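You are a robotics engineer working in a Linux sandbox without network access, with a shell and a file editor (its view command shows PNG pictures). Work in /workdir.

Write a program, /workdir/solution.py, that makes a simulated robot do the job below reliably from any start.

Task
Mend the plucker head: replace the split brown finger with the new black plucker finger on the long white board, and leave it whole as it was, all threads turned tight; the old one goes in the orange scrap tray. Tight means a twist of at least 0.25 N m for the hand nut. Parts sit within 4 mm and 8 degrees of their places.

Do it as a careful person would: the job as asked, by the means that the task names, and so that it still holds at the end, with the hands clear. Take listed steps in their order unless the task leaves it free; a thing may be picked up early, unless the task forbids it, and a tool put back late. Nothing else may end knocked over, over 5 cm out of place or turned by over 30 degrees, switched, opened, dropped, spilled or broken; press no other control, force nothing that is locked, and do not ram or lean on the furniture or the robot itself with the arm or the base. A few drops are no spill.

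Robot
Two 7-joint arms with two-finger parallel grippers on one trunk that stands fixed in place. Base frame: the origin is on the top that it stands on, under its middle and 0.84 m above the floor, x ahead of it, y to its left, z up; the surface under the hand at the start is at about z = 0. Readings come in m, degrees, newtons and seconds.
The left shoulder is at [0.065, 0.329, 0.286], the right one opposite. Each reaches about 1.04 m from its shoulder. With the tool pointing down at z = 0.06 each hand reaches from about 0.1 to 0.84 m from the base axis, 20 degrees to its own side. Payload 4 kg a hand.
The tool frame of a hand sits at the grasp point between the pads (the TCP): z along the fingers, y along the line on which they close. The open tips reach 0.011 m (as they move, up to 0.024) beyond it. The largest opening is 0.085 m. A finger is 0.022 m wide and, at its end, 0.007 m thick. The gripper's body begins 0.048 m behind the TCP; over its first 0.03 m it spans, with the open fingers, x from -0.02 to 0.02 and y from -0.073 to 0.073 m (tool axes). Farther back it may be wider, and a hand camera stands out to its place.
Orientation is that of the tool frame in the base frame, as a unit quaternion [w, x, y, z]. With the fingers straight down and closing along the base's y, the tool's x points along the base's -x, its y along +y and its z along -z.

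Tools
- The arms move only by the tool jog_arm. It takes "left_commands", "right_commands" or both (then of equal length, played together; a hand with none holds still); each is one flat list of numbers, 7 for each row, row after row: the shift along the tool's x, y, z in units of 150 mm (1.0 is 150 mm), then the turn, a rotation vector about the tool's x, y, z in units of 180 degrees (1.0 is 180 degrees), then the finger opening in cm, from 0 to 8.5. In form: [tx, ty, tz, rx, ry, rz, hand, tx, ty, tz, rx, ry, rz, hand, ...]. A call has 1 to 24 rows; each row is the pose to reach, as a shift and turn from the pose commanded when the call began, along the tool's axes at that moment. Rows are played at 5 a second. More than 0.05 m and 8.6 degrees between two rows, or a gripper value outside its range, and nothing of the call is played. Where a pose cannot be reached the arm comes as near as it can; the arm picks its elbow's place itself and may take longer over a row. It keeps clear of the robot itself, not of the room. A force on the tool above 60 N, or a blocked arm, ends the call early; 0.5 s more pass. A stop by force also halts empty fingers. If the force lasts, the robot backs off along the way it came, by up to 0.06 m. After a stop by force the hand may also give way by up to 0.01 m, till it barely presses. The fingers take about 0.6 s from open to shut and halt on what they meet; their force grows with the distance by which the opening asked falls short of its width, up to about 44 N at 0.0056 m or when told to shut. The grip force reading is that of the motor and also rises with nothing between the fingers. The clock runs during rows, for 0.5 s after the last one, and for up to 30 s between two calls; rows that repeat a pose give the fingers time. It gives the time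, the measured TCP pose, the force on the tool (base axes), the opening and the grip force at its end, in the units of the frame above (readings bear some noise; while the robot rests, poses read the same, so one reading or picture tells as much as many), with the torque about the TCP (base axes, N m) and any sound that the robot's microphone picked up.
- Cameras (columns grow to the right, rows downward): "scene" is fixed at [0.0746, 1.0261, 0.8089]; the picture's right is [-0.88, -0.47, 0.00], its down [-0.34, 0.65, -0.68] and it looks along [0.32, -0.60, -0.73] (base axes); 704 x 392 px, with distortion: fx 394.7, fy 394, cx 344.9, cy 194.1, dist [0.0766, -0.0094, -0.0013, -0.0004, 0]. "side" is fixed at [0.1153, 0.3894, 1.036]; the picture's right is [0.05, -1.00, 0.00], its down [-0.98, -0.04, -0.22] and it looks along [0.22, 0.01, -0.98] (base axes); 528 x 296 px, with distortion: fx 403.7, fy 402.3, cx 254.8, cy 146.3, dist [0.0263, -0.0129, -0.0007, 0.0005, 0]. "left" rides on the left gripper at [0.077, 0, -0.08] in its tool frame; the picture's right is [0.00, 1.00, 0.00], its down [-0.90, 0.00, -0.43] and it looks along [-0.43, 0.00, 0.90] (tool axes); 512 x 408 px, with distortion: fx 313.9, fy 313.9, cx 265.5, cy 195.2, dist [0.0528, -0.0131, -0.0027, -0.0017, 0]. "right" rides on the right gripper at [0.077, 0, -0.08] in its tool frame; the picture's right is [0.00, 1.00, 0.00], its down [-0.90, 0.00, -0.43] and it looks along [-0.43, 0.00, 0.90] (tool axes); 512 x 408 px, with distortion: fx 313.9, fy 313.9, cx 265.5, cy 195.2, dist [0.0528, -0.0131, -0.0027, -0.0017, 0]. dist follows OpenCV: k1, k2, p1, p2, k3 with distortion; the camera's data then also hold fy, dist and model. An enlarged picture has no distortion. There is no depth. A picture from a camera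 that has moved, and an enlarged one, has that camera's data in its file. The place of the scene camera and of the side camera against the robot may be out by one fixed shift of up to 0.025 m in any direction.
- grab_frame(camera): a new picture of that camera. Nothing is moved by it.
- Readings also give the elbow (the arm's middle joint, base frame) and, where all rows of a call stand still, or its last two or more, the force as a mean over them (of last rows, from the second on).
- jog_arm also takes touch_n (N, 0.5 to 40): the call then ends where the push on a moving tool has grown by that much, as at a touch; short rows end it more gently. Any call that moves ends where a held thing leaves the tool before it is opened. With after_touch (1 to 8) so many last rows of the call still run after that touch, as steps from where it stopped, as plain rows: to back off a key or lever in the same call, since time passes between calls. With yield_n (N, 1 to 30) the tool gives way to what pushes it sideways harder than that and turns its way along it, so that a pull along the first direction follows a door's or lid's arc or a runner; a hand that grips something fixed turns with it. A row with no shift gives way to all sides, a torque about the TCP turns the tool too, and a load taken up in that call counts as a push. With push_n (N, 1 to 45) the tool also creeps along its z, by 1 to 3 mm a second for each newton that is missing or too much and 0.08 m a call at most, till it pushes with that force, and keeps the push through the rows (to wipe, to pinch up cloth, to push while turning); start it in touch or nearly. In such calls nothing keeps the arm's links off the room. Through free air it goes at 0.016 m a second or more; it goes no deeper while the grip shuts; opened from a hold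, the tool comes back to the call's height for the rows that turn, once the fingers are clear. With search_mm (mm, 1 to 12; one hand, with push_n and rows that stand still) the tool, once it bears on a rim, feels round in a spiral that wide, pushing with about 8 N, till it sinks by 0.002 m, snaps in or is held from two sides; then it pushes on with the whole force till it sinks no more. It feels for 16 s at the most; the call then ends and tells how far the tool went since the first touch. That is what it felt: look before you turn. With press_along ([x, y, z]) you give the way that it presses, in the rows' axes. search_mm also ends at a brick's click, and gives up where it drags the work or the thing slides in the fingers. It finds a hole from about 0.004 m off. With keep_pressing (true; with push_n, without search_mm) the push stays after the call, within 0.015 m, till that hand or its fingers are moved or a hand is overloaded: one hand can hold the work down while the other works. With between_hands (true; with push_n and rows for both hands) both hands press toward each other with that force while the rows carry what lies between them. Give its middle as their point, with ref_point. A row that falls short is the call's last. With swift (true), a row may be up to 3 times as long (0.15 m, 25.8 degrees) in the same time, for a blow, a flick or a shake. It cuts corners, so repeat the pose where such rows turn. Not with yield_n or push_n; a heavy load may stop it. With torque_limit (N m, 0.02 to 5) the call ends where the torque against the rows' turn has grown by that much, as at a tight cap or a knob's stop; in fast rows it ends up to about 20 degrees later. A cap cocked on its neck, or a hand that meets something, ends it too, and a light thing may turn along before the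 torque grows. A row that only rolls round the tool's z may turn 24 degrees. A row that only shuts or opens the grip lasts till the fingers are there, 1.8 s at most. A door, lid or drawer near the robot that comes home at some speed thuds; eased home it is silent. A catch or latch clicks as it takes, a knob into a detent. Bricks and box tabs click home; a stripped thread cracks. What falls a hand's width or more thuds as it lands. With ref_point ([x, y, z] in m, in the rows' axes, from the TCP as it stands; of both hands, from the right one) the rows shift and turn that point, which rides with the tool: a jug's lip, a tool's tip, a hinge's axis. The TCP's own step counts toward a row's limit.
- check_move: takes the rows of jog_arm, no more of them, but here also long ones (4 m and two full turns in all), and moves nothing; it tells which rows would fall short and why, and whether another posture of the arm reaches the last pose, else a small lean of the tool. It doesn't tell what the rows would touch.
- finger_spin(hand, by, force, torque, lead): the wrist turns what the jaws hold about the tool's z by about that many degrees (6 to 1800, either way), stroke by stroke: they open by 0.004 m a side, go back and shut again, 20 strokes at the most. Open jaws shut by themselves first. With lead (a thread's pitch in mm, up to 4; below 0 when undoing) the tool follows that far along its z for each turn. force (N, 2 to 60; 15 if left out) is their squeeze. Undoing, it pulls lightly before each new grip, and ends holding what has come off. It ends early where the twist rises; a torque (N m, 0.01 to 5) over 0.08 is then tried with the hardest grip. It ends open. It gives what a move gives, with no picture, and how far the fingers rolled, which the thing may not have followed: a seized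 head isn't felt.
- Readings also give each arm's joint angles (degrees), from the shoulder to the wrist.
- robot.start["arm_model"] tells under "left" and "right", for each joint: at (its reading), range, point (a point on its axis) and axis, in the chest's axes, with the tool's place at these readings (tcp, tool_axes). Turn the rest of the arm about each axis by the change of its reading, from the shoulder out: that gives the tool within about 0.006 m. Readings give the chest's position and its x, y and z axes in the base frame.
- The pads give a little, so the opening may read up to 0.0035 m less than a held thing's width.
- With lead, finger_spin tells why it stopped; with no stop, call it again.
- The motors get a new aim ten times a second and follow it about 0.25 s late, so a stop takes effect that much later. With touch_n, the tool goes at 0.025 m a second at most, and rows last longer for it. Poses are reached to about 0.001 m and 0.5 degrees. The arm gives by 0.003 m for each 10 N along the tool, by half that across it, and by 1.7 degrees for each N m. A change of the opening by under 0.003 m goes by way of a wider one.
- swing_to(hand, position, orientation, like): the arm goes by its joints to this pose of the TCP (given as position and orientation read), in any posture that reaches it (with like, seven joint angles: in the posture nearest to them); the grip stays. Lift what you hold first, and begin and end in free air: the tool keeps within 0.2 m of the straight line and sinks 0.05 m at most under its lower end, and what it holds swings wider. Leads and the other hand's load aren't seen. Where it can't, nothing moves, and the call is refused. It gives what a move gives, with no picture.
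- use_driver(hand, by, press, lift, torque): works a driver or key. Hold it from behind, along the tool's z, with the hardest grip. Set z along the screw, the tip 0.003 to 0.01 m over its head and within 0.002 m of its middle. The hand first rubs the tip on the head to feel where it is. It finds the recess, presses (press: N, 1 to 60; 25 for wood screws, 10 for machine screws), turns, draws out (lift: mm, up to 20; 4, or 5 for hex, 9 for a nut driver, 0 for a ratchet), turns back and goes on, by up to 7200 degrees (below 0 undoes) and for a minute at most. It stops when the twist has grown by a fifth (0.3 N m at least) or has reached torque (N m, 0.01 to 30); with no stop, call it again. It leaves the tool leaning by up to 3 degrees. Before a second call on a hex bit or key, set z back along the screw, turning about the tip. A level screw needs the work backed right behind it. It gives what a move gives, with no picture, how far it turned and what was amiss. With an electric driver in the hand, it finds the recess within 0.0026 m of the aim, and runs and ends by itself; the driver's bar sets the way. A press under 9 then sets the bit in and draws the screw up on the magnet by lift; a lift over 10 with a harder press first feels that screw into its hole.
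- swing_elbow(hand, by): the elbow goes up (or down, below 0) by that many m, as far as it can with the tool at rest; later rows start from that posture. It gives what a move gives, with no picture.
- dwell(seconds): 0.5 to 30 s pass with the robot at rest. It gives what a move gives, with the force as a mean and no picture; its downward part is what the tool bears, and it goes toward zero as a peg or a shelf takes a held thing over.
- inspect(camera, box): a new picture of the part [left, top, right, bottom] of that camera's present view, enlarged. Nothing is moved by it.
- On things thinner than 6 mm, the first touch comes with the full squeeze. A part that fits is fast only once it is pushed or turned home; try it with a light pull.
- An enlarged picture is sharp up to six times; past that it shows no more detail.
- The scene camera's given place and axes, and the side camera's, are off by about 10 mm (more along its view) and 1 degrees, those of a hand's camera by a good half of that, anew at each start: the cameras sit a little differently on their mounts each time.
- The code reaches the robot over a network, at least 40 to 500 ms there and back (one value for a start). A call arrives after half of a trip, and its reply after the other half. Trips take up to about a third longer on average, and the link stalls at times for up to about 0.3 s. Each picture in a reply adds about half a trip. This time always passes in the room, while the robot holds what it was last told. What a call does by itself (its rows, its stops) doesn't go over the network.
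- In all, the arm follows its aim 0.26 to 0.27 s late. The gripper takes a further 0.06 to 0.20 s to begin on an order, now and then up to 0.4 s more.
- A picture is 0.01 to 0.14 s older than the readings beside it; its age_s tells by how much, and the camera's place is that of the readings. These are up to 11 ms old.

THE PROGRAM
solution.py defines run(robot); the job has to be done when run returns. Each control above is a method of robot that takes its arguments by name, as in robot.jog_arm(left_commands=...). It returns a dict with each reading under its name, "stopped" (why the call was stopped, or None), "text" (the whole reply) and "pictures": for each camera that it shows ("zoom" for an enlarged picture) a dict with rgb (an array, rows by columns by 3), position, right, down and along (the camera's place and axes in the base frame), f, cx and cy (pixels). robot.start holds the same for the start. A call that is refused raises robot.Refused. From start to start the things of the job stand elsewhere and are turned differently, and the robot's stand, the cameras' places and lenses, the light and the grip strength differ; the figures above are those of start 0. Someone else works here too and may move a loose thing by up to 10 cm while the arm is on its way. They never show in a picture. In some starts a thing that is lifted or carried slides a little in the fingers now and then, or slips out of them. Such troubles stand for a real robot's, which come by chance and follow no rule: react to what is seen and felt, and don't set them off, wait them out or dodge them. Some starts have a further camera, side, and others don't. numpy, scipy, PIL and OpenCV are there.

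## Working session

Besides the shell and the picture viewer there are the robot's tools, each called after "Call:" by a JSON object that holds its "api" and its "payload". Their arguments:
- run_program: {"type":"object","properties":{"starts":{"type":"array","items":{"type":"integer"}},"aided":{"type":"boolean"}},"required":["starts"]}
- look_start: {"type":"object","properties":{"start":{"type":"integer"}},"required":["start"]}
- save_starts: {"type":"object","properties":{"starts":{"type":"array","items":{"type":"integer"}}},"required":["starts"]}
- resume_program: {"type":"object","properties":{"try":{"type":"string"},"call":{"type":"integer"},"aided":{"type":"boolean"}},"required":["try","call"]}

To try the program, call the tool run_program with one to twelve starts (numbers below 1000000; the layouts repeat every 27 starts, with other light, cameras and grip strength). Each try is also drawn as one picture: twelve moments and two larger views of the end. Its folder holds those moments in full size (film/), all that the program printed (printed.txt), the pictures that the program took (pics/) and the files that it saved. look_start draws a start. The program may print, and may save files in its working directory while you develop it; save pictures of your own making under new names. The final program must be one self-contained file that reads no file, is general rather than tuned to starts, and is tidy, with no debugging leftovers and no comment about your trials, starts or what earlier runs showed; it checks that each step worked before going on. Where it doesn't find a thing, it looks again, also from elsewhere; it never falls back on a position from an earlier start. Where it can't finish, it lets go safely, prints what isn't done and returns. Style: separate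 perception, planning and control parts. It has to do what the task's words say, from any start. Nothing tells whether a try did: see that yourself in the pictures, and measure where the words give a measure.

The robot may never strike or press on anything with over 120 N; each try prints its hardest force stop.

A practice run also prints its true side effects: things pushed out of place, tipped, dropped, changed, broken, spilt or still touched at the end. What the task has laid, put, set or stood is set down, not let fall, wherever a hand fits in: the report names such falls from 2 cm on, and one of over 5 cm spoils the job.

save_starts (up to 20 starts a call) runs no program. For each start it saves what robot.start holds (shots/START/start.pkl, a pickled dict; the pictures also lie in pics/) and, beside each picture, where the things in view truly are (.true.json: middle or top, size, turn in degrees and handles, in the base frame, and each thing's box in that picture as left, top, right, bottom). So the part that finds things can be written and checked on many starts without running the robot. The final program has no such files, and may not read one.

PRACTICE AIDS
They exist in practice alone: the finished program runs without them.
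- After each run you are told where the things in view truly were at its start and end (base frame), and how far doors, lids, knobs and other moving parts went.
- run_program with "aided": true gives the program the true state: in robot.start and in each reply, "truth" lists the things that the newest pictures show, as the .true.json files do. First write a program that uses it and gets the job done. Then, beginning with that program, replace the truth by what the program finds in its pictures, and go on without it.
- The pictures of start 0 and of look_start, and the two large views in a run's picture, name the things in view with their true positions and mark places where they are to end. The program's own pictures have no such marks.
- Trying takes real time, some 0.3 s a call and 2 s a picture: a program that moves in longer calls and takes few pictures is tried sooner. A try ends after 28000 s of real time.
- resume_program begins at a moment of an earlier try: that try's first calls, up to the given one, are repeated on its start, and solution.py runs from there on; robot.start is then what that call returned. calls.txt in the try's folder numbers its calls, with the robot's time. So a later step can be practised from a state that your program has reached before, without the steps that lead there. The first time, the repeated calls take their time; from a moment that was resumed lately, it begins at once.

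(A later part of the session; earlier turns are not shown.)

```bash
cd /workdir && grep -v 'LOOK' runs/032_start369/log.txt | awk '/> take_stock/{skip=1} /> move_part|> recover/{skip=0} !skip || /find_part split/' | grep -A75 -m1 'move_part split' | cut -c1-200; grep -A32 -m1 'move_part split' runs/032_start342/log.txt | cut -c1-200
```

```text
 > move_part split finger in its place
  = grasping  split finger [<[341.2 768.8  29. ] t98.0>-122 s58>, <[341.2 768.8  29. ] t98.0>-152 s28>, <[341.2 768.8  29. ] t98.0>-92 s88> ..25] 180 -> [307.  356.7  84.5   0.   -0.    7.4] (0.4s)
  > grasp split finger [307.  356.7  84.5   0.   -0.    7.4]
   #393 jog_arm 1  t 1004.3 [355.1 386.2 227.5  -0.2  -8.    0.2] w 0.0275 F [-0.2, -0.9, 0.1] J [ -8  -1   4 124  -2  49  14] 
   #394 jog_arm 3  t 1005.9 [306.4 357.4 140.7   0.1  -0.1   7.1] w 0.0275 F [0.1, 0.3, 0.4] J [ -5   8   2 135   0  36   0] 
   #395 jog_arm 1  t 1007.1 [307.3 356.7 140.8   0.1  -0.2   7.6] w 0.0275 F [-0.4, -0.6, 0.5] J [ -5   8   2 135   0  36  -1] 
   #397 jog_arm 15 {'touch_n': 3} t 1011.8 [307.9 356.3  83.6   0.   -0.2   7.6] w 0.0275 F [1.0, 0.2, -0.2] J [ -5  18   2 140  -1  21   0] 
   #398 jog_arm 1  t 1013.0 [306.6 357.3  83.9  -0.    0.3   7.6] w 0.0275 F [0.4, 0.1, -0.8] J [ -5  18   2 140  -1  22   0] 
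   #399 jog_arm 1  t 1014.2 [306.8 355.5  84.4  -0.    0.2   7. ] w 0.0275 F [1.1, 0.0, 0.7] J [ -5  18   2 140  -1  22   0] 
   #400 jog_arm 1  t 1015.3 [306.7 357.3  84.4   0.1  -0.4   7.6] w 0.0275 F [0.0, -1.3, 0.5] J [ -5  18   2 140  -1  21   0] 
   #401 jog_arm 1  t 1016.7 [306.9 356.9  84.6   0.1  -0.4   7.6] w 0.0165 F [0.7, 0.0, 0.4] J [ -5  18   2 140  -1  21   0] 
  > lift 0.0140
   #402 jog_arm 4 {'touch_n': 10} t 1018.5 [306.6 356.8  98.6   0.2  -0.6   7.6] w 0.0165 F [0.3, 0.1, 0.3] J [ -5  15   2 139  -1  25   0] 
   #403 jog_arm 2  t 1019.9 [307.4 356.7 134.4   0.2  -0.6   7.6] w 0.0165 F [0.3, 0.9, -0.4] J [ -5   9   2 136   0  34  -1] 
   = check_grip split finger <[-0.1  0.  20.1] t179.5>-10 s-150> v115 -> <[-0.4 -0.2 22.1] t179.5>-10 s-150> (0.1s)
     TRUE [([0.307, 0.357, 0.113], 1, -90.0)] was <[307.5 356.7 114.3] t0.1>-176 s157> now <[307.2 356.9 112.3] t0.1>-176 s157>
  > set_down [<[341.2 768.8  29. ] t98.0>-122 s58>, <[341.2 768.8  29. ] t98.0>-152 s28>, <[341.2 768.8  29. ] t98.0>-92 s88> ..25]
   > bring [<[341.2 768.8  29. ] t98.0>-122 s58>, <[341.2 768.8  29. ] t98.0>-152 s28>, <[341.2 768.8  29. ] t98.0>-92 s88> ..25]
    #405 jog_arm 2  t 1022.4 [307.5 357.2 191.    0.   -0.2   7.6] w 0.0165 F [-0.5, -0.9, 0.9] J [ -4   1   2 130   0  49  -1] 
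    #406 jog_arm 12  t 1027.2 [325.  761.4 190.5  26.6 -48.9  28.3] w 0.0165 F [0.0, -1.0, 0.3] J [ -55   32   38  132 -107   64  148] 
    #407 jog_arm 3  t 1028.8 [325.7 758.6  95.8  25.5 -49.1  28.2] w 0.0165 F [-0.6, -0.1, -1.1] J [ -58   49   34  133 -119   75  162] 
    = check_grip split finger <[-0.4 -0.2 22.1] t179.5>-10 s-150> v116 -> <[-0.5 -0.1 22.2] t179.5>-10 s-150> (0.1s)
      TRUE [([0.341, 0.766, 0.084], 55, -68.0)] was <[341.6 767.   82.9] t54.9>-153 s163> now <[341.6 767.   82.8] t54.9>-153 s163>
    > get_ready 
     #409 jog_arm 2  t 1031.8 [326.5 758.9 141.4  25.4 -49.   28.1] w 0.0165 F [-0.3, -1.0, 0.5] J [ -56   41   37  133 -113   70  155] 
     #410 jog_arm 3  t 1033.5 [326.4 759.  219.8  25.5 -49.   27.9] w 0.0165 F [-0.5, 1.0, -0.5] J [ -53   26   39  130 -101   60  140] 
     #411 swing_to   t 1036.1 [308.8 693.9 222.7  13.3 -46.8  39.5] w 0.0165 F [-0.1, 0.0, 0.1] J [-60  19  32 130 -81  57 112] 
     #412 swing_to   t 1038.7 [267.3 644.2 221.3   6.9 -39.4  50.5] w 0.0165 F [-0.5, -0.5, 0.5] J [-66  11  25 130 -61  52  85] 
     #413 swing_to   t 1041.4 [207.7 619.3 220.2   6.4 -28.2  62.4] w 0.0165 F [0.2, -0.4, -0.1] J [-69   3  22 130 -41  49  57] 
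     #414 swing_to   t 1044.0 [136.6 618.9 230.6  11.8 -14.4  75.2] w 0.0165 F [-0.7, -0.2, 0.2] J [-79  -4  11 130 -20  44  28] 
     #415 swing_to   t 1046.7 [ 63.3 636.1 263.2  22.1   0.   89.7] w 0.0 F [0.3, -0.9, 0.3] J [-85 -12   3 130   2  40  -3] 
     SETBACK the split finger slipped out of the jaws
    SETBACK the split finger slipped out of the jaws
   SETBACK the split finger slipped out of the jaws
  SETBACK the split finger slipped out of the jaws
 > recover
  #416 jog_arm 1  t 1048.2 [ 63.5 635.9 263.2  22.1   0.1  89.5] w 0.0105 F [-1.1, -0.7, -0.1] J [-85 -12   3 130   2  40  -3] 
  > get_ready
   #417 swing_to   t 1051.4 [278.2 544.6 263.2  15.7 -15.4  44.8] w 0.0105 F [-0.1, -0.7, -0.6] J [-42 -12   2 130   2  40  -2] 
   #418 swing_to   t 1054.4 [366.  328.1 262.9   0.2 -22.    0. ] w 0.0105 F [-0.1, -0.1, 0.6] J [  0 -12   0 130   0  40   0] 
   = find_part split finger [v123, v124] <[307.  356.7  64.5] t0.0>0 s157> 0.6200 -> [] (0.1s)
   = find_part split finger [v117, v118, v119 ..4] -> [] (3.8s)
   = find_part split finger [v125, v126, v127 ..5] -> [<[ 91.3 698.8  11.8] t98.0>82 s-98>, <[110.1 662.5  30. ] t59.3>-21 s3>] (1.1s)
   = find_part split finger [v130, v131] <[ 91.3 698.8  11.8] t98.0>82 s-98> 0.6200 -> [<[ 89.5 699.1  10.5] t98.0>81 s-99>] (0.2s)
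  = find_part split finger [v132, v133] <[ 89.5 699.1  10.5] t98.0>81 s-99> 0.6200 -> [<[ 88.9 698.6   8.9] t98.0>81 s-99>] (0.1s)
 > move_part split finger in its place
  = grasping  split finger [<[341.2 768.8  29. ] t98.0>-122 s58>, <[341.2 768.8  29. ] t98.0>-152 s28>, <[341.2 768.8  29. ] t98.0>-92 s88> ..25] 180 -> [ 92.3 721.3  26.4 -42.5   6.4  81.4] (0.6s)
  > grasp split finger [ 92.3 721.3  26.4 -42.5   6.4  81.4]
   #458 jog_arm 1  t 1129.7 [ 42.6 677.5 132.7   7.9  -0.5  86.3] w 0.0276 F [0.5, -0.9, 0.2] J [-71  17  28 128 -19  31  27] 
   #459 jog_arm 8  t 1132.4 [ 91.9 721.9  62.5 -42.6   6.3  81.6] w 0.0276 F [0.0, 0.1, 0.3] J [-72  62  24  71 -14  94  16] 
   #461 jog_arm 10 {'touch_n': 3} t 1136.0 [ 91.9 721.9  25.7 -42.6   6.3  81.6] w 0.0276 F [0.2, -0.4, -0.4] J [-73  65  24  71 -14  91  16] 
   #462 jog_arm 1  t 1137.2 [ 91.4 722.3  26.9 -42.5   6.4  81.5] w 0.0276 F [-0.8, -0.9, 0.0] J [-73  65  24  71 -14  91  16] 
   #463 jog_arm 1  t 1138.4 [ 92.8 720.2  26.9 -42.4   6.6  81.1] w 0.0276 F [0.6, -0.8, 0.1] J [-72  65  23  71 -14  90  16] 
   #464 jog_arm 1  t 1139.7 [ 92.  721.6  26.6 -42.5   6.2  81.7] w 0.0276 F [-0.2, 0.1, 0.0] J [-73  65  24  71 -14  91  16] 
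   #465 jog_arm 1  t 1141.2 [ 92.1 721.5  26.4 -42.5   6.2  81.7] w 0.0151 F [0.5, 0.8, -0.3] J [-73  65  23  71 -14  90  16] 
  > lift 0.0080
   #466 jog_arm 2 {'touch_n': 10} t 1142.6 [ 92.2 721.4  34.8 -42.5   6.2  81.7] w 0.0151 F [0.5, -0.2, -0.6] J [-73  64  24  71 -14  91  16] 
   #467 jog_arm 2  t 1144.0 [ 92.2 720.9  83.6 -42.5   6.2  81.7] w 0.0151 F [0.9, 0.2, -0.2] J [-72  60  24  71 -13  96  16] 
   = check_grip split finger <[-5.   0.  28.6] t125.0>0 s-0> v135 -> <[-6.2  0.  27.3] t125.0>0 s-0> (0.0s)
     TRUE [([0.089, 0.699, 0.068], 98, -5.0)] was <[ 88.9 698.   66.1] t98.0>81 s-99> now <[ 88.9 697.9  67.8] t98.0>81 s-99>
  > set_down [<[341.2 768.8  29. ] t98.0>-122 s58>, <[341.2 768.8  29. ] t98.0>-152 s28>, <[341.2 768.8  29. ] t98.0>-92 s88> ..25]
   > bring [<[341.2 768.8  29. ] t98.0>-122 s58>, <[341.2 768.8  29. ] t98.0>-152 s28>, <[341.2 768.8  29. ] t98.0>-92 s88> ..25]
    #469 jog_arm 5  t 1146.9 [ 93.4 721.3 225.6 -42.5   6.2  81.7] w 0.0151 F [-0.2, 0.1, 1.0] J [-72  49  26  65  -9 112  15] 
    #470 jog_arm 24  t 1152.8 [305.8 741.1 225.2  30.7  -0.3 -67.2] w 0.0151 F [0.6, 0.7, -0.8] J [-47  15  -1 114  40  34  83] 
    #471 jog_arm 4  t 1154.5 [339.5 746.1 224.7  43.   -1.4 -91.8] w 0.0151 F [0.1, 1.2, 0.3] J [-33  18   5 120  71  32  70] 
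    #472 jog_arm 5  t 1156.5 [339.9 746.   83.6  43.   -1.3 -91.6] w 0.0151 F [-0.2, 0.6, -0.3] J [-35  39   3 127 114  34  18] 
    = check_grip split finger <[-6.2  0.  27.3] t125.0>0 s-0> v136 -> <[-17.5   0.4  39.5] t125.0>0 s-0> (0.1s)
      TRUE [([0.34, 0.769, 0.068], 98, -179.0)] was <[340.5 769.2  67.8] t98.0>-92 s87> now <[340.7 785.7  66.6] t98.0>-92 s87>
    > get_ready 
     #474 jog_arm 2  t 1158.9 [340.  745.1 139.9  42.9  -1.4 -91.7] w 0.0151 F [-0.4, 0.2, 0.2] J [-31  30   7 126  98  29  37] 
     #475 jog_arm 3  t 1160.6 [317.6 744.5 220.3  43.   -1.3 -91.7] w 0.0151 F [0.4, 0.3, 0.5] J [-34  17   7 124  75  30  67] 
     #476 swing_to   t 1164.0 [291.  680.6 234.7  34.2  -1.6 -45.4] w 0.0151 F [-0.3, -0.5, -0.3] J [-33   7   6 125  49  33  46] 
     #477 swing_to   t 1167.1 [289.3 598.7 243.5  24.1  -7.   -3.3] w 0.0151 F [-0.3, 0.1, -0.9] J [-33  -2   4 128  25  37  22] 
     #478 swing_to   t 1169.7 [310.7 505.1 263.4  12.7 -18.1  35. ] w 0.0151 F [-0.3, -0.8, 0.8] J [-32 -12   2 130   1  40  -1] 
    #479 jog_arm 19  t 1174.6 [339.4 729.8 262.   42.9  -0.9 -91.7] w 0.0151 F [0.3, -0.2, -0.9] J [-30  13   6 118  61  37  80] 
    #480 jog_arm 5  t 1176.9 [342.1 728.6  89.8  42.9  -1.6 -91.7] w 0.0151 F [0.0, 0.0, -0.9] J [-34  37   1 128 111  35  19] 
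 > move_part split finger in its place
  = grasping  split finger [<[340.8 768.3  28.9] t98.0>-123 s57>, <[340.8 768.3  28.9] t98.0>-153 s27>, <[340.8 768.3  28.9] t98.0>-93 s87> ..25] 180 -> [307.2 355.8  84.4   0.   -0.    7.6] (0.6s)
  > grasp split finger [307.2 355.8  84.4   0.   -0.    7.6]
   #217 jog_arm 1  t 547.9 [354.5 389.7 220.7  -0.3  -7.7   0.1] w 0.0285 F [-0.1, -0.3, 0.8] J [ -9   0   5 125  -3  48  16] 
   #218 jog_arm 3  t 549.0 [308.1 357.2 140.4  -0.2  -0.2   7.3] w 0.0285 F [-0.6, 0.4, 0.0] J [ -4   8   3 135  -1  36   0] 
   #219 jog_arm 1  t 549.8 [306.4 356.8 140.5   0.1   0.2   7.9] w 0.0285 F [-0.3, 0.4, 0.1] J [ -4   8   3 135   0  37  -1] 
   #220 jog_arm 1  t 550.6 [308.2 355.7 140.1  -0.2  -0.2   7.3] w 0.0285 F [-0.4, 0.2, 0.5] J [ -4   8   2 135  -1  36   0] 
   #221 jog_arm 1  t 551.4 [306.8 355.8 141.4   0.2  -0.2   7.7] w 0.0285 F [0.7, 0.4, 0.4] J [ -4   8   3 135   0  37  -1] 
   #222 LOOK 59
   #223 jog_arm 15 {'touch_n': 3} t 555.1 [306.7 354.9  84.1   0.2  -0.1   7.8] w 0.0285 F [-0.2, -0.4, -0.5] J [ -4  18   2 140  -1  22   0] 
   #224 jog_arm 1  t 555.9 [307.5 355.9  84.3   0.2  -0.2   7.8] w 0.0285 F [-0.5, 0.2, -0.5] J [ -4  18   2 140  -1  22   0] 
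   #225 jog_arm 1  t 557.1 [307.4 355.9  84.2   0.2  -0.2   7.8] w 0.0167 F [-0.9, -1.0, -0.1] J [ -4  18   2 140  -1  22   0] 
  > lift 0.0140
   #226 jog_arm 4 {'touch_n': 10} t 559.2 [307.6 356.3  96.6   0.2  -0.2   7.8] w 0.0167 F [0.0, -0.1, -0.8] J [ -4  16   2 139  -1  25   0] 
   #227 jog_arm 2  t 560.2 [307.4 356.9 135.    0.2  -0.1   7.8] w 0.0167 F [0.5, -0.2, -0.3] J [ -4   9   3 136   0  35  -1] 
   #228 LOOK 60
   = check_grip split finger <[-0.3  0.  19.8] t179.7>-41 s-150> v60 -> <[-0.8  0.3 22.4] t179.7>-41 s-150> (0.1s)
     TRUE [([0.307, 0.357, 0.114], 0, -90.0)] was <[307.1 356.9 115.2] t0.1>4 s158> now <[306.7 356.6 112.6] t0.1>4 s158>
  > set_down [<[340.8 768.3  28.9] t98.0>-123 s57>, <[340.8 768.3  28.9] t98.0>-153 s27>, <[340.8 768.3  28.9] t98.0>-93 s87> ..25]
   > bring [<[340.8 768.3  28.9] t98.0>-123 s57>, <[340.8 768.3  28.9] t98.0>-153 s27>, <[340.8 768.3  28.9] t98.0>-93 s87> ..25]
    #229 jog_arm 2  t 562.0 [307.4 357.5 192.3   0.2  -0.2   7.8] w 0.0167 F [0.3, 0.0, -0.1] J [ -4   1   3 130   0  49  -1] 
    #230 jog_arm 12  t 567.0 [326.7 757.9 191.2  24.7 -48.8  26.8] w 0.0167 F [0.3, -0.5, -0.2] J [ -55   31   37  131 -105   62  146] 
    #231 jog_arm 3  t 568.2 [325.7 762.4  93.7  25.4 -49.4  27.3] w 0.0167 F [0.2, -0.3, -0.5] J [ -59   49   33  132 -118   74  163] 
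    #232 LOOK 61
    = check_grip split finger <[-0.8  0.3 22.4] t179.7>-41 s-150> v61 -> <[-0.8  0.3 22.4] t179.7>-41 s-150> (0.1s)
      TRUE [([0.341, 0.77, 0.082], 55, -67.0)] was <[341.8 770.4  80.4] t55.3>-153 s162> now <[341.9 770.4  80.4] t55.3>-153 s162>
    > get_ready 
     #233 jog_arm 2  t 570.3 [326.7 762.7 140.3  25.3 -49.2  27.3] w 0.0167 F [0.0, 1.3, -0.3] J [ -58   40   34  132 -113   69  156] 
     #234 jog_arm 3  t 572.2 [325.4 762.9 218.9  25.4 -49.3  27.3] w 0.0167 F [-0.1, 0.0, -0.3] J [ -55   27   38  129 -101   60  141] 
     #235 swing_to   t 574.4 [308.9 696.2 221.7  13.1 -47.3  38.8] w 0.0167 F [0.1, 0.4, 0.0] J [-61  19  31 129 -81  57 113] 
     #236 swing_to   t 576.6 [270.  645.9 221.3   6.5 -39.3  49.4] w 0.0167 F [0.0, -0.2, -0.4] J [-67  11  24 129 -61  52  85] 
     #237 swing_to   t 578.8 [211.6 618.9 219.7   5.9 -28.1  60.9] w 0.0167 F [-0.1, -0.5, -0.3] J [-72   4  18 130 -41  48  57] 
     #238 swing_to   t 581.0 [141.4 618.1 229.2  11.9 -14.8  73.9] w 0.0167 F [0.1, 1.0, 0.3] J [-78  -4  10 130 -20  44  28] 
```

View /workdir/runs/032_start369/film.png

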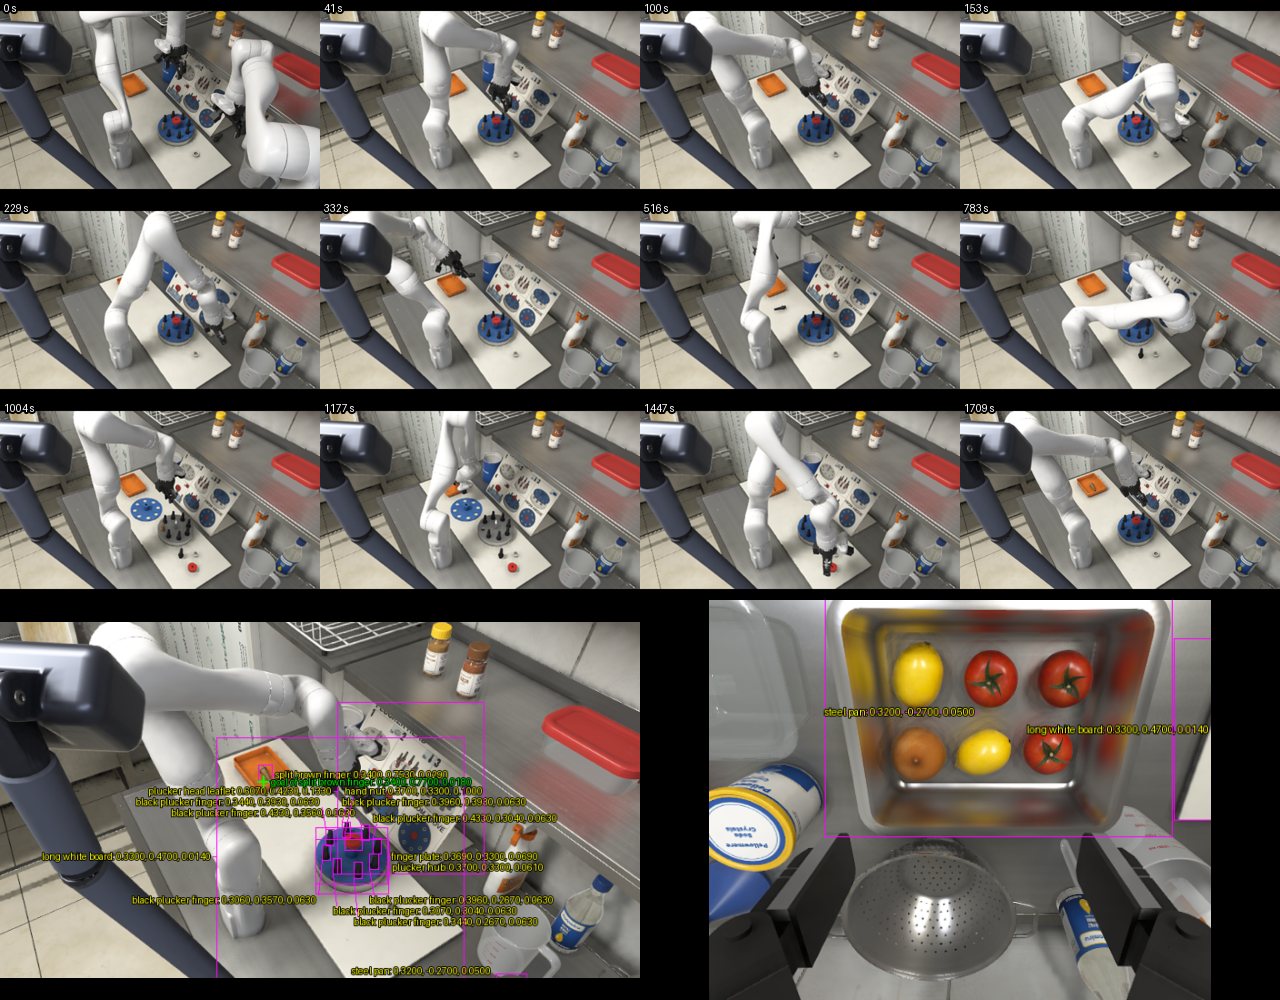

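```bash
cd /workdir && wc -l src/*.py && cat src/e_job.py
```

```text
  340 src/a_base.py
  411 src/b_view.py
  334 src/c_plan.py
  167 src/d_arm.py
  415 src/e_job.py
 1667 total


# ======================================================================================
# The job: look, choose a step, do it, and look again
# ======================================================================================

MOST_STEPS = 36
MOST_SETBACKS = 6   # in a row


class Job:
    def __init__(self, robot):
        self.robot, self.arm, self.bench = robot, Arm(robot, "left"), Bench()
        self.camera = Camera(robot.start["pictures"]["left"], self.arm.tool)
        self.planner = Planner(self.arm.model, self.bench)
        self.grip = None        # pose of the held part in the tool frame
        self.last_seen = {}     # where to look first for a part whose pose is not known

    # ---- Getting about

    def go(self, way):
        if way.ready:
            self.get_ready(way.ready)
        for passed, waypoint in zip([self.arm.stance] + way.waypoints, way.waypoints):
            if not alike(waypoint, self.arm.stance, 0.004, 2):
                self.arm.make_sure_of(passed, 0.012)
                self.arm.move(waypoint)

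    @property
    def body(self):
        return Body(max(self.arm.width, self.arm.opening), self.arm.load, self.grip)

    def travel(self, stances):
        """Go through free air to the first of the stances that can be reached, or clear above it."""
        way = self.planner.way(self.arm.posture, stances, self.body)
        if way:
            self.go(way)
        return way is not None

    def rise(self):
        """Go straight up till the hand and what it holds are clear of everything."""
        self.arm.move(*self.planner.clear([self.arm.stance], self.body))

    def get_ready(self, posture=None):
        """Rise, draw back from the shelves and unwind the arm."""
        arm = self.arm
        posture = posture or arm.model.ready()
        if arm.tool.p[2] < 0.135:
            arm.move(raised(arm.stance, 0.14 - arm.tool.p[2]))
        back, up = np.clip([arm.model.wrist(arm.tool)[0] - 0.31, 0.22 - arm.tool.p[2]], 0, [0.06, 0.1])
        if back + up > 0.015:
            arm.move(raised(arm.stance, up) - [back, 0, 0, 0, 0, 0])
        if not arm.model.swings(arm.joints, posture.joints):
            arm.move(posture.stance)
        if np.abs(arm.joints - posture.joints).max() > 5:
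            try:
                for joints in arm.model.swings(arm.joints, posture.joints) or ():
                    arm.swing(joints)
            except Refusal:
                arm.move(posture.stance)

    def park_idle_arm(self):
        """Draw the right hand back to its own side."""
        idle = Arm(self.robot, "right")
        idle.move(np.r_[0.30, min(idle.tool.p[1], -0.3), max(idle.tool.p[2], 0.33), idle.stance[3:]])

    # ---- Looking

    def look(self):
        return View(self.camera, self.arm.picture(), self.arm.tool, self.arm.width)

    def look_at(self, target, distance, angles):
        """Views of the target, one for each (turn, leans, aside) that the arm can reach."""
        if self.arm.opening < WIDE_OPEN:
            self.arm.grip(WIDE_OPEN)
        return [self.look() for angle in angles
                if self.travel(self.planner.viewpoints(self.camera.mount, target, distance, *angle))]

    def look_closely(self, target, distance):
        """Two views of the target from its two sides."""
        return self.look_at(target, distance, [(0, (8, 20, 32, 44, -8, -20), aside) for aside in (-0.25, 0.25)])

    def look_round(self, target):
        """Views of the target from all the sides that the arm can get to."""
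        return self.look_at(target, 0.25, [(-80, (-12, 0), 0), (-40, (15,), 0), (0, (0, 10), 0),
                                           (40, (15,), 0), (80, (-12, 0), 0)])

    def look_over_bench(self, wide=False):
        """Views along the board; wide ones take in the counter before and behind it."""
        self.get_ready()
        targets = [(0.38, y) for y in (0.12, 0.33, 0.54, 0.75)]
        if wide:
            targets = [(0.5, y) for y in (0.05, 0.3, 0.55, 0.8)] + [(0.24, y) for y in (0.8, 0.55, 0.3, 0.05)]
        return [view for x, y in targets for view in self.look_at(
            np.array([x, y, 0]), 0.36, [(-0.6 * self.arm.model.outwards([x, y, 0]), (24, 10, 36, 0), 0)])]

    def shows(self, views, part):
        """Whether the views still show the part where it is thought to be."""
        sights = [Sight(view, part.colour, self.bench.things(but=[part])) for view in views]
        return match(part, self.bench.parts[part], sights) > WEAK_MATCH

    def find_head(self):
        """Find the whole head and its split finger, and fit the camera's mount on the way."""
        for wide in (False, True):
            views = self.look_over_bench(wide)
            head = find_whole_head(views, self.bench.level)
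            if head is not None:
                break
        else:
            raise Setback("the plucker head is not in sight")
        close = self.look_round(head + PLATE.seat * UP)
        head = calibrate(self.camera, views + close, head)
        hub = find_hub(close, self.bench, Pose(head), covered=True)
        odd = hub and odd_sockets(close, hub, covered=True)
        if not odd:
            raise Setback("the split finger is not in sight")
        self.bench.hub = hub.spun(45 * odd[0])
        self.bench.parts.update({part: self.bench.seat(part) for part in (OLD, PLATE, NUT)})
        return views

    def check_head(self):
        """Look at the head again: where it stands, what is on it, and which socket lacks a black finger."""
        bench = self.bench
        on_head = [part for part in (PLATE, NUT, OLD, NEW) if bench.lies_on(part, HUB)]
        covered = bench.fitted(PLATE)
        self.get_ready()
        for distance in (0.25, 0.38, 0.25):
            views = self.look_closely(bench.hub.p + 0.05 * UP, distance)
            hub = find_hub(views, bench, bench.hub, covered)
            if hub:
                shift, moved = hub @ bench.hub.inverse(), level_distance(hub.p, bench.hub.p)
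                bench.hub = hub
                bench.parts.update({part: shift @ bench.parts[part] for part in on_head})
                if distance < 0.3 and moved < 0.02:
                    break
        if hub is None:
            raise Setback("the head is not where it was")
        odd = odd_sockets(views, hub, covered)
        if odd and 0 not in odd and (covered or not bench.lies_on(NUT, HUB)):
            bench.hub = hub.spun(45 * odd[0])
            bench.parts.update({part: bench.seat(part) for part in on_head if part is OLD})
        for part in on_head:
            hidden = covered and part in (OLD, NEW) and bench.fitted(part)
            if not hidden and not self.spot(part, views, bench.parts[part]):
                self.forget(part)
            if bench.fitted(part):
                bench.parts[part] = bench.seat(part)

    def check_tray(self, views):
        """Find the tray, or note that it has moved."""
        bench = self.bench
        tray = find_tray(views, bench.level) or bench.tray or find_tray(self.look_over_bench(wide=True), bench.level)
        if tray is None:
            raise Setback("the scrap tray is not in sight")
        if not (bench.tray and bench.tray.takes_in(tray)):
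            bench.tray = tray

    def forget(self, part):
        if part in self.bench.parts:
            self.last_seen[part] = self.bench.parts.pop(part)

    def spot(self, part, views, expected, least=GOOD_MATCH):
        """Note the part's pose if the views show it; returns that pose."""
        found = find_part(part, views, self.bench, expected, least)
        if not found:
            return None
        turned = wrap(found[0].spin - self.bench.hub.spin)
        self.bench.parts[part] = found[0].spun(wrap(turned, 45) - turned) if part is PLATE else found[0]
        return self.bench.parts[part]

    def guesses(self, part, views, least):
        """Poses where the part may be: where it was last, then from ever wider looks."""
        def best_in(views):
            return find_part(part, views, self.bench, least=least)[:3]

        if part in self.last_seen:
            yield self.last_seen[part]
        yield from best_in(views or self.look_over_bench())
        self.get_ready()
        yield from best_in(self.look_round(self.bench.hub.p + 0.05 * UP))
        yield from best_in(self.look_over_bench(wide=True))

    def confirm(self, part, guess, least):
        """Look for the part from close by the guess; returns whether its exact pose is known now."""
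        for _ in range(2):
            close = self.look_closely(guess.p, 0.2 + 0.6 * part.radius)
            pose = self.spot(part, close, guess, least) if len(close) > 1 else None
            if pose is None or level_distance(pose.p, guess.p) < 0.04:
                return pose is not None
            self.forget(part)
            guess = pose
        return False

    def locate(self, part, views=None):
        """Find a part's exact pose. Only if nothing looks quite like it does a poorer match count."""
        self.forget(part)
        for least in (GOOD_MATCH, FAIR_MATCH):
            if any(self.confirm(part, guess, least) for guess in self.guesses(part, views, least)):
                return
        raise Setback(f"the {part.name} is not to be found")

    def take_stock(self):
        """Bring all that is known up to date."""
        bench = self.bench
        first = bench.hub is None
        views = self.find_head() if first else self.look_over_bench()
        self.check_tray(views)
        for part in bench.loose:
            if not self.shows(views, part):
                self.forget(part)
        if PLATE not in bench.parts:
            self.locate(PLATE, views)
        if not first and not bench.plate_astray:
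            self.check_head()
        for part in (PLATE, NUT, NEW, OLD):
            if part not in bench.parts and (part is PLATE or not bench.plate_astray):
                self.locate(part, views)
        bench.board = find_board(views, bench)
        bench.room = depths(bench.board)[::4, ::4].reshape(-1, 3)

    # ---- Handling

    def look_at_grip(self):
        """See whether the held part has slid between the pads."""
        self.grip = check_grip(self.arm.load, self.grip, self.look(), self.bench) or self.grip

    def grasp(self, part, way):
        """Come down over the part, make sure that it is still there, and shut the jaws on it."""
        arm, pose, stance = self.arm, self.bench.parts[part], way.end.stance
        arm.grip(part.width + JAW_GAP)
        self.go(way)
        arm.line_up(stance)
        if not self.shows([self.look()], part):
            raise Setback(f"the {part.name} is not where it was")
        self.planner.missed.append(stance)
        if not arm.feel(stance[2], 3):
            arm.settle(stance)
        elif arm.tool.p[2] < stance[2] + 0.004:
            arm.settle(raised(stance, arm.tool.p[2] + 0.0015 - stance[2]))
        else:
            raise Setback(f"the hand met something on its way down to the {part.name}")
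        self.forget(part)
        arm.grip(0)
        if abs(arm.width - part.width) > 0.007:
            raise Setback(f"the jaws did not close on the {part.name} as they should")
        self.planner.missed.pop()
        self.grip = arm.tool.inverse() @ pose
        self.grip.p[1] = 0
        arm.load = part

    def lift(self, slowly):
        """Raise the held part clear of everything, feeling for a snag on the first stretch."""
        if self.arm.feel(self.arm.tool.p[2] + slowly, 10):
            part = self.arm.load
            self.arm.let_go()
            raise Setback(f"the {part.name} is stuck")
        self.rise()
        self.look_at_grip()

    def bring(self, goals):
        """Carry the held part till it is clear above the first goal that can be reached; returns the stance there."""
        for arrived in (False, True):
            way = self.planner.placing(self.arm.posture, self.arm.load, self.grip, goals, slack=0.005)
            if way is None:
                raise Setback(f"there is no way to set the {self.arm.load.name} down")
            self.go(way)
            if not arrived:
                self.look_at_grip()
        self.arm.line_up(way.end.stance)
        return way.end.stance

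    def release(self):
        """Let go of the held part and get clear of it. Off the head, it is to be looked at anew."""
        part = self.arm.load
        self.bench.parts[part] = self.arm.tool @ self.grip
        self.arm.let_go()
        self.rise()
        if not self.bench.lies_on(part, HUB):
            self.forget(part)

    def set_down(self, goals):
        """Lower the held part till it touches, and let go of it."""
        stance = self.bring(goals)
        if not self.arm.feel(stance[2] - 0.025, 3) or self.arm.tool.p[2] > stance[2] + 0.015:
            raise Setback(f"the {self.arm.load.name} did not come to rest")
        self.release()

    def insert(self, depth):
        """Slide the held part down towards its seat till only `depth` is left of the way."""
        arm, part = self.arm, self.arm.load
        for _ in range(3):
            stance = self.bring([self.bench.seat(part)])
            if not arm.feel(stance[2] + part.entry + 0.005, 4):
                arm.line_up(stance)
                met = arm.feel(stance[2] + depth - 0.008, 4)
                if met and arm.tool.p[2] > stance[2] + depth + 0.004:
                    arm.feel_for_hole()
                if met and arm.tool.p[2] < stance[2] + depth + 0.005:
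                    return
            self.lift(max(stance[2] + part.entry - arm.tool.p[2], 0) + 0.004)
        raise Setback(f"the {part.name} does not go in")

    def seat_held_part(self):
        """Put the held part where the job wants it."""
        part = self.arm.load
        if part is OLD:
            self.set_down(self.planner.places(OLD))
        elif part is NUT:
            self.insert(THREAD_LENGTH)
            self.arm.start_thread()
            self.tighten_nut()
        else:
            self.insert(0)
            self.release()

    def tighten_nut(self):
        self.arm.tighten()
        self.bench.tight = True
        self.bench.parts[NUT] = self.bench.seat(NUT)
        self.rise()

    def move_part(self, part, where):
        """Take a part to where it should go, or else to a rest from which the next hold will get it there."""
        bench, planner = self.bench, self.planner
        on_stud, on_head = part is NUT and bench.fitted(NUT, above=0.02), bench.lies_on(part, HUB)
        choices = [(planner.places, {NUT: 0, OLD: 180}.get(part, 35))] if where is IN_PLACE else []
        choices += [(planner.upright_rests, 60), (planner.handy_rests, 180), (planner.lying_rests, 180)]
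        for goals_of, slant in choices:
            goals = goals_of(part)
            way = planner.grasping(self.arm.posture, part, goals, 0 if on_stud else slant)
            if way:
                break
        else:
            planner.missed.clear()
            if part is NUT and not on_stud and bench.fitted(PLATE) and bench.lies_on(NUT, PLATE):
                return self.move_part(PLATE, ASIDE)    # carry it out from among the fingers
            raise Setback(f"there is no way to take hold of the {part.name}")
        self.grasp(part, way)
        if on_stud:
            was_tight, bench.tight = bench.tight, False
            if where is IN_PLACE and not was_tight and self.arm.held_fast():
                return self.tighten_nut()
            self.arm.unscrew((bench.seat(NUT) @ self.grip.inverse()).p[2])
        self.lift(part.entry if on_head else 0.008)
        if goals_of == planner.places:
            self.seat_held_part()
        else:
            self.set_down(goals)

    # ---- The whole

    def lower_anyhow(self):
        """Set the held part down as it hangs, on a free spot if the arm can get to one."""
        stance, held = self.arm.stance, self.arm.tool @ self.grip
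        self.travel(stance + np.r_[(spot - held.p)[:2], 0, 0, 0, 0] for spot in self.planner.spots(self.arm.load))
        self.arm.feel(0, 3)
        self.release()

    def recover(self):
        """After a setback: set down what is still held, and get the hand clear."""
        part, planner = self.arm.load, self.planner
        if part:
            try:
                self.lift(0.008)
                self.set_down(planner.upright_rests(part) + planner.handy_rests(part) + planner.lying_rests(part))
            except Setback:
                if self.arm.load:
                    self.lower_anyhow()
        self.arm.let_go()
        self.get_ready()

    def undone(self):
        """What the job still lacks."""
        bench = self.bench
        if bench.hub is None or bench.tray is None:
            return ["the head and the tray are not both found"]
        return [text for done, text in ((bench.in_tray(OLD), "the split finger is not in the tray"),
                                        (bench.fitted(NEW), "the new finger is not fitted"),
                                        (bench.fitted(PLATE), "the plate is not on"),
                                        (bench.fitted(NUT) and bench.tight, "the nut is not tight")) if not done]

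    def run(self):
        self.park_idle_arm()
        setbacks = 0
        for _ in range(MOST_STEPS):
            try:
                if setbacks:
                    self.recover()
                self.take_stock()
                step = next_step(self.bench)
                if step is None:
                    break
                part, where = step
                if step == (PLATE, ASIDE):
                    part = self.planner.in_the_way() or PLATE
                print(f"Putting the {part.name} {where}.")
                if part in self.bench.loose:
                    self.locate(part)
                self.move_part(part, where)
                setbacks = 0
            except Setback as setback:
                print(f"Setback: {setback}.")
                setbacks += 1
                if setbacks == MOST_SETBACKS:
                    break
        try:
            self.recover()
        except Setback as setback:
            print(f"The hand could not be drawn clear: {setback}.")
        lacking = self.undone()
        print("Not done: " + "; ".join(lacking) + "." if lacking else "The plucker head is mended.")


def run(robot):
    Job(robot).run()
```

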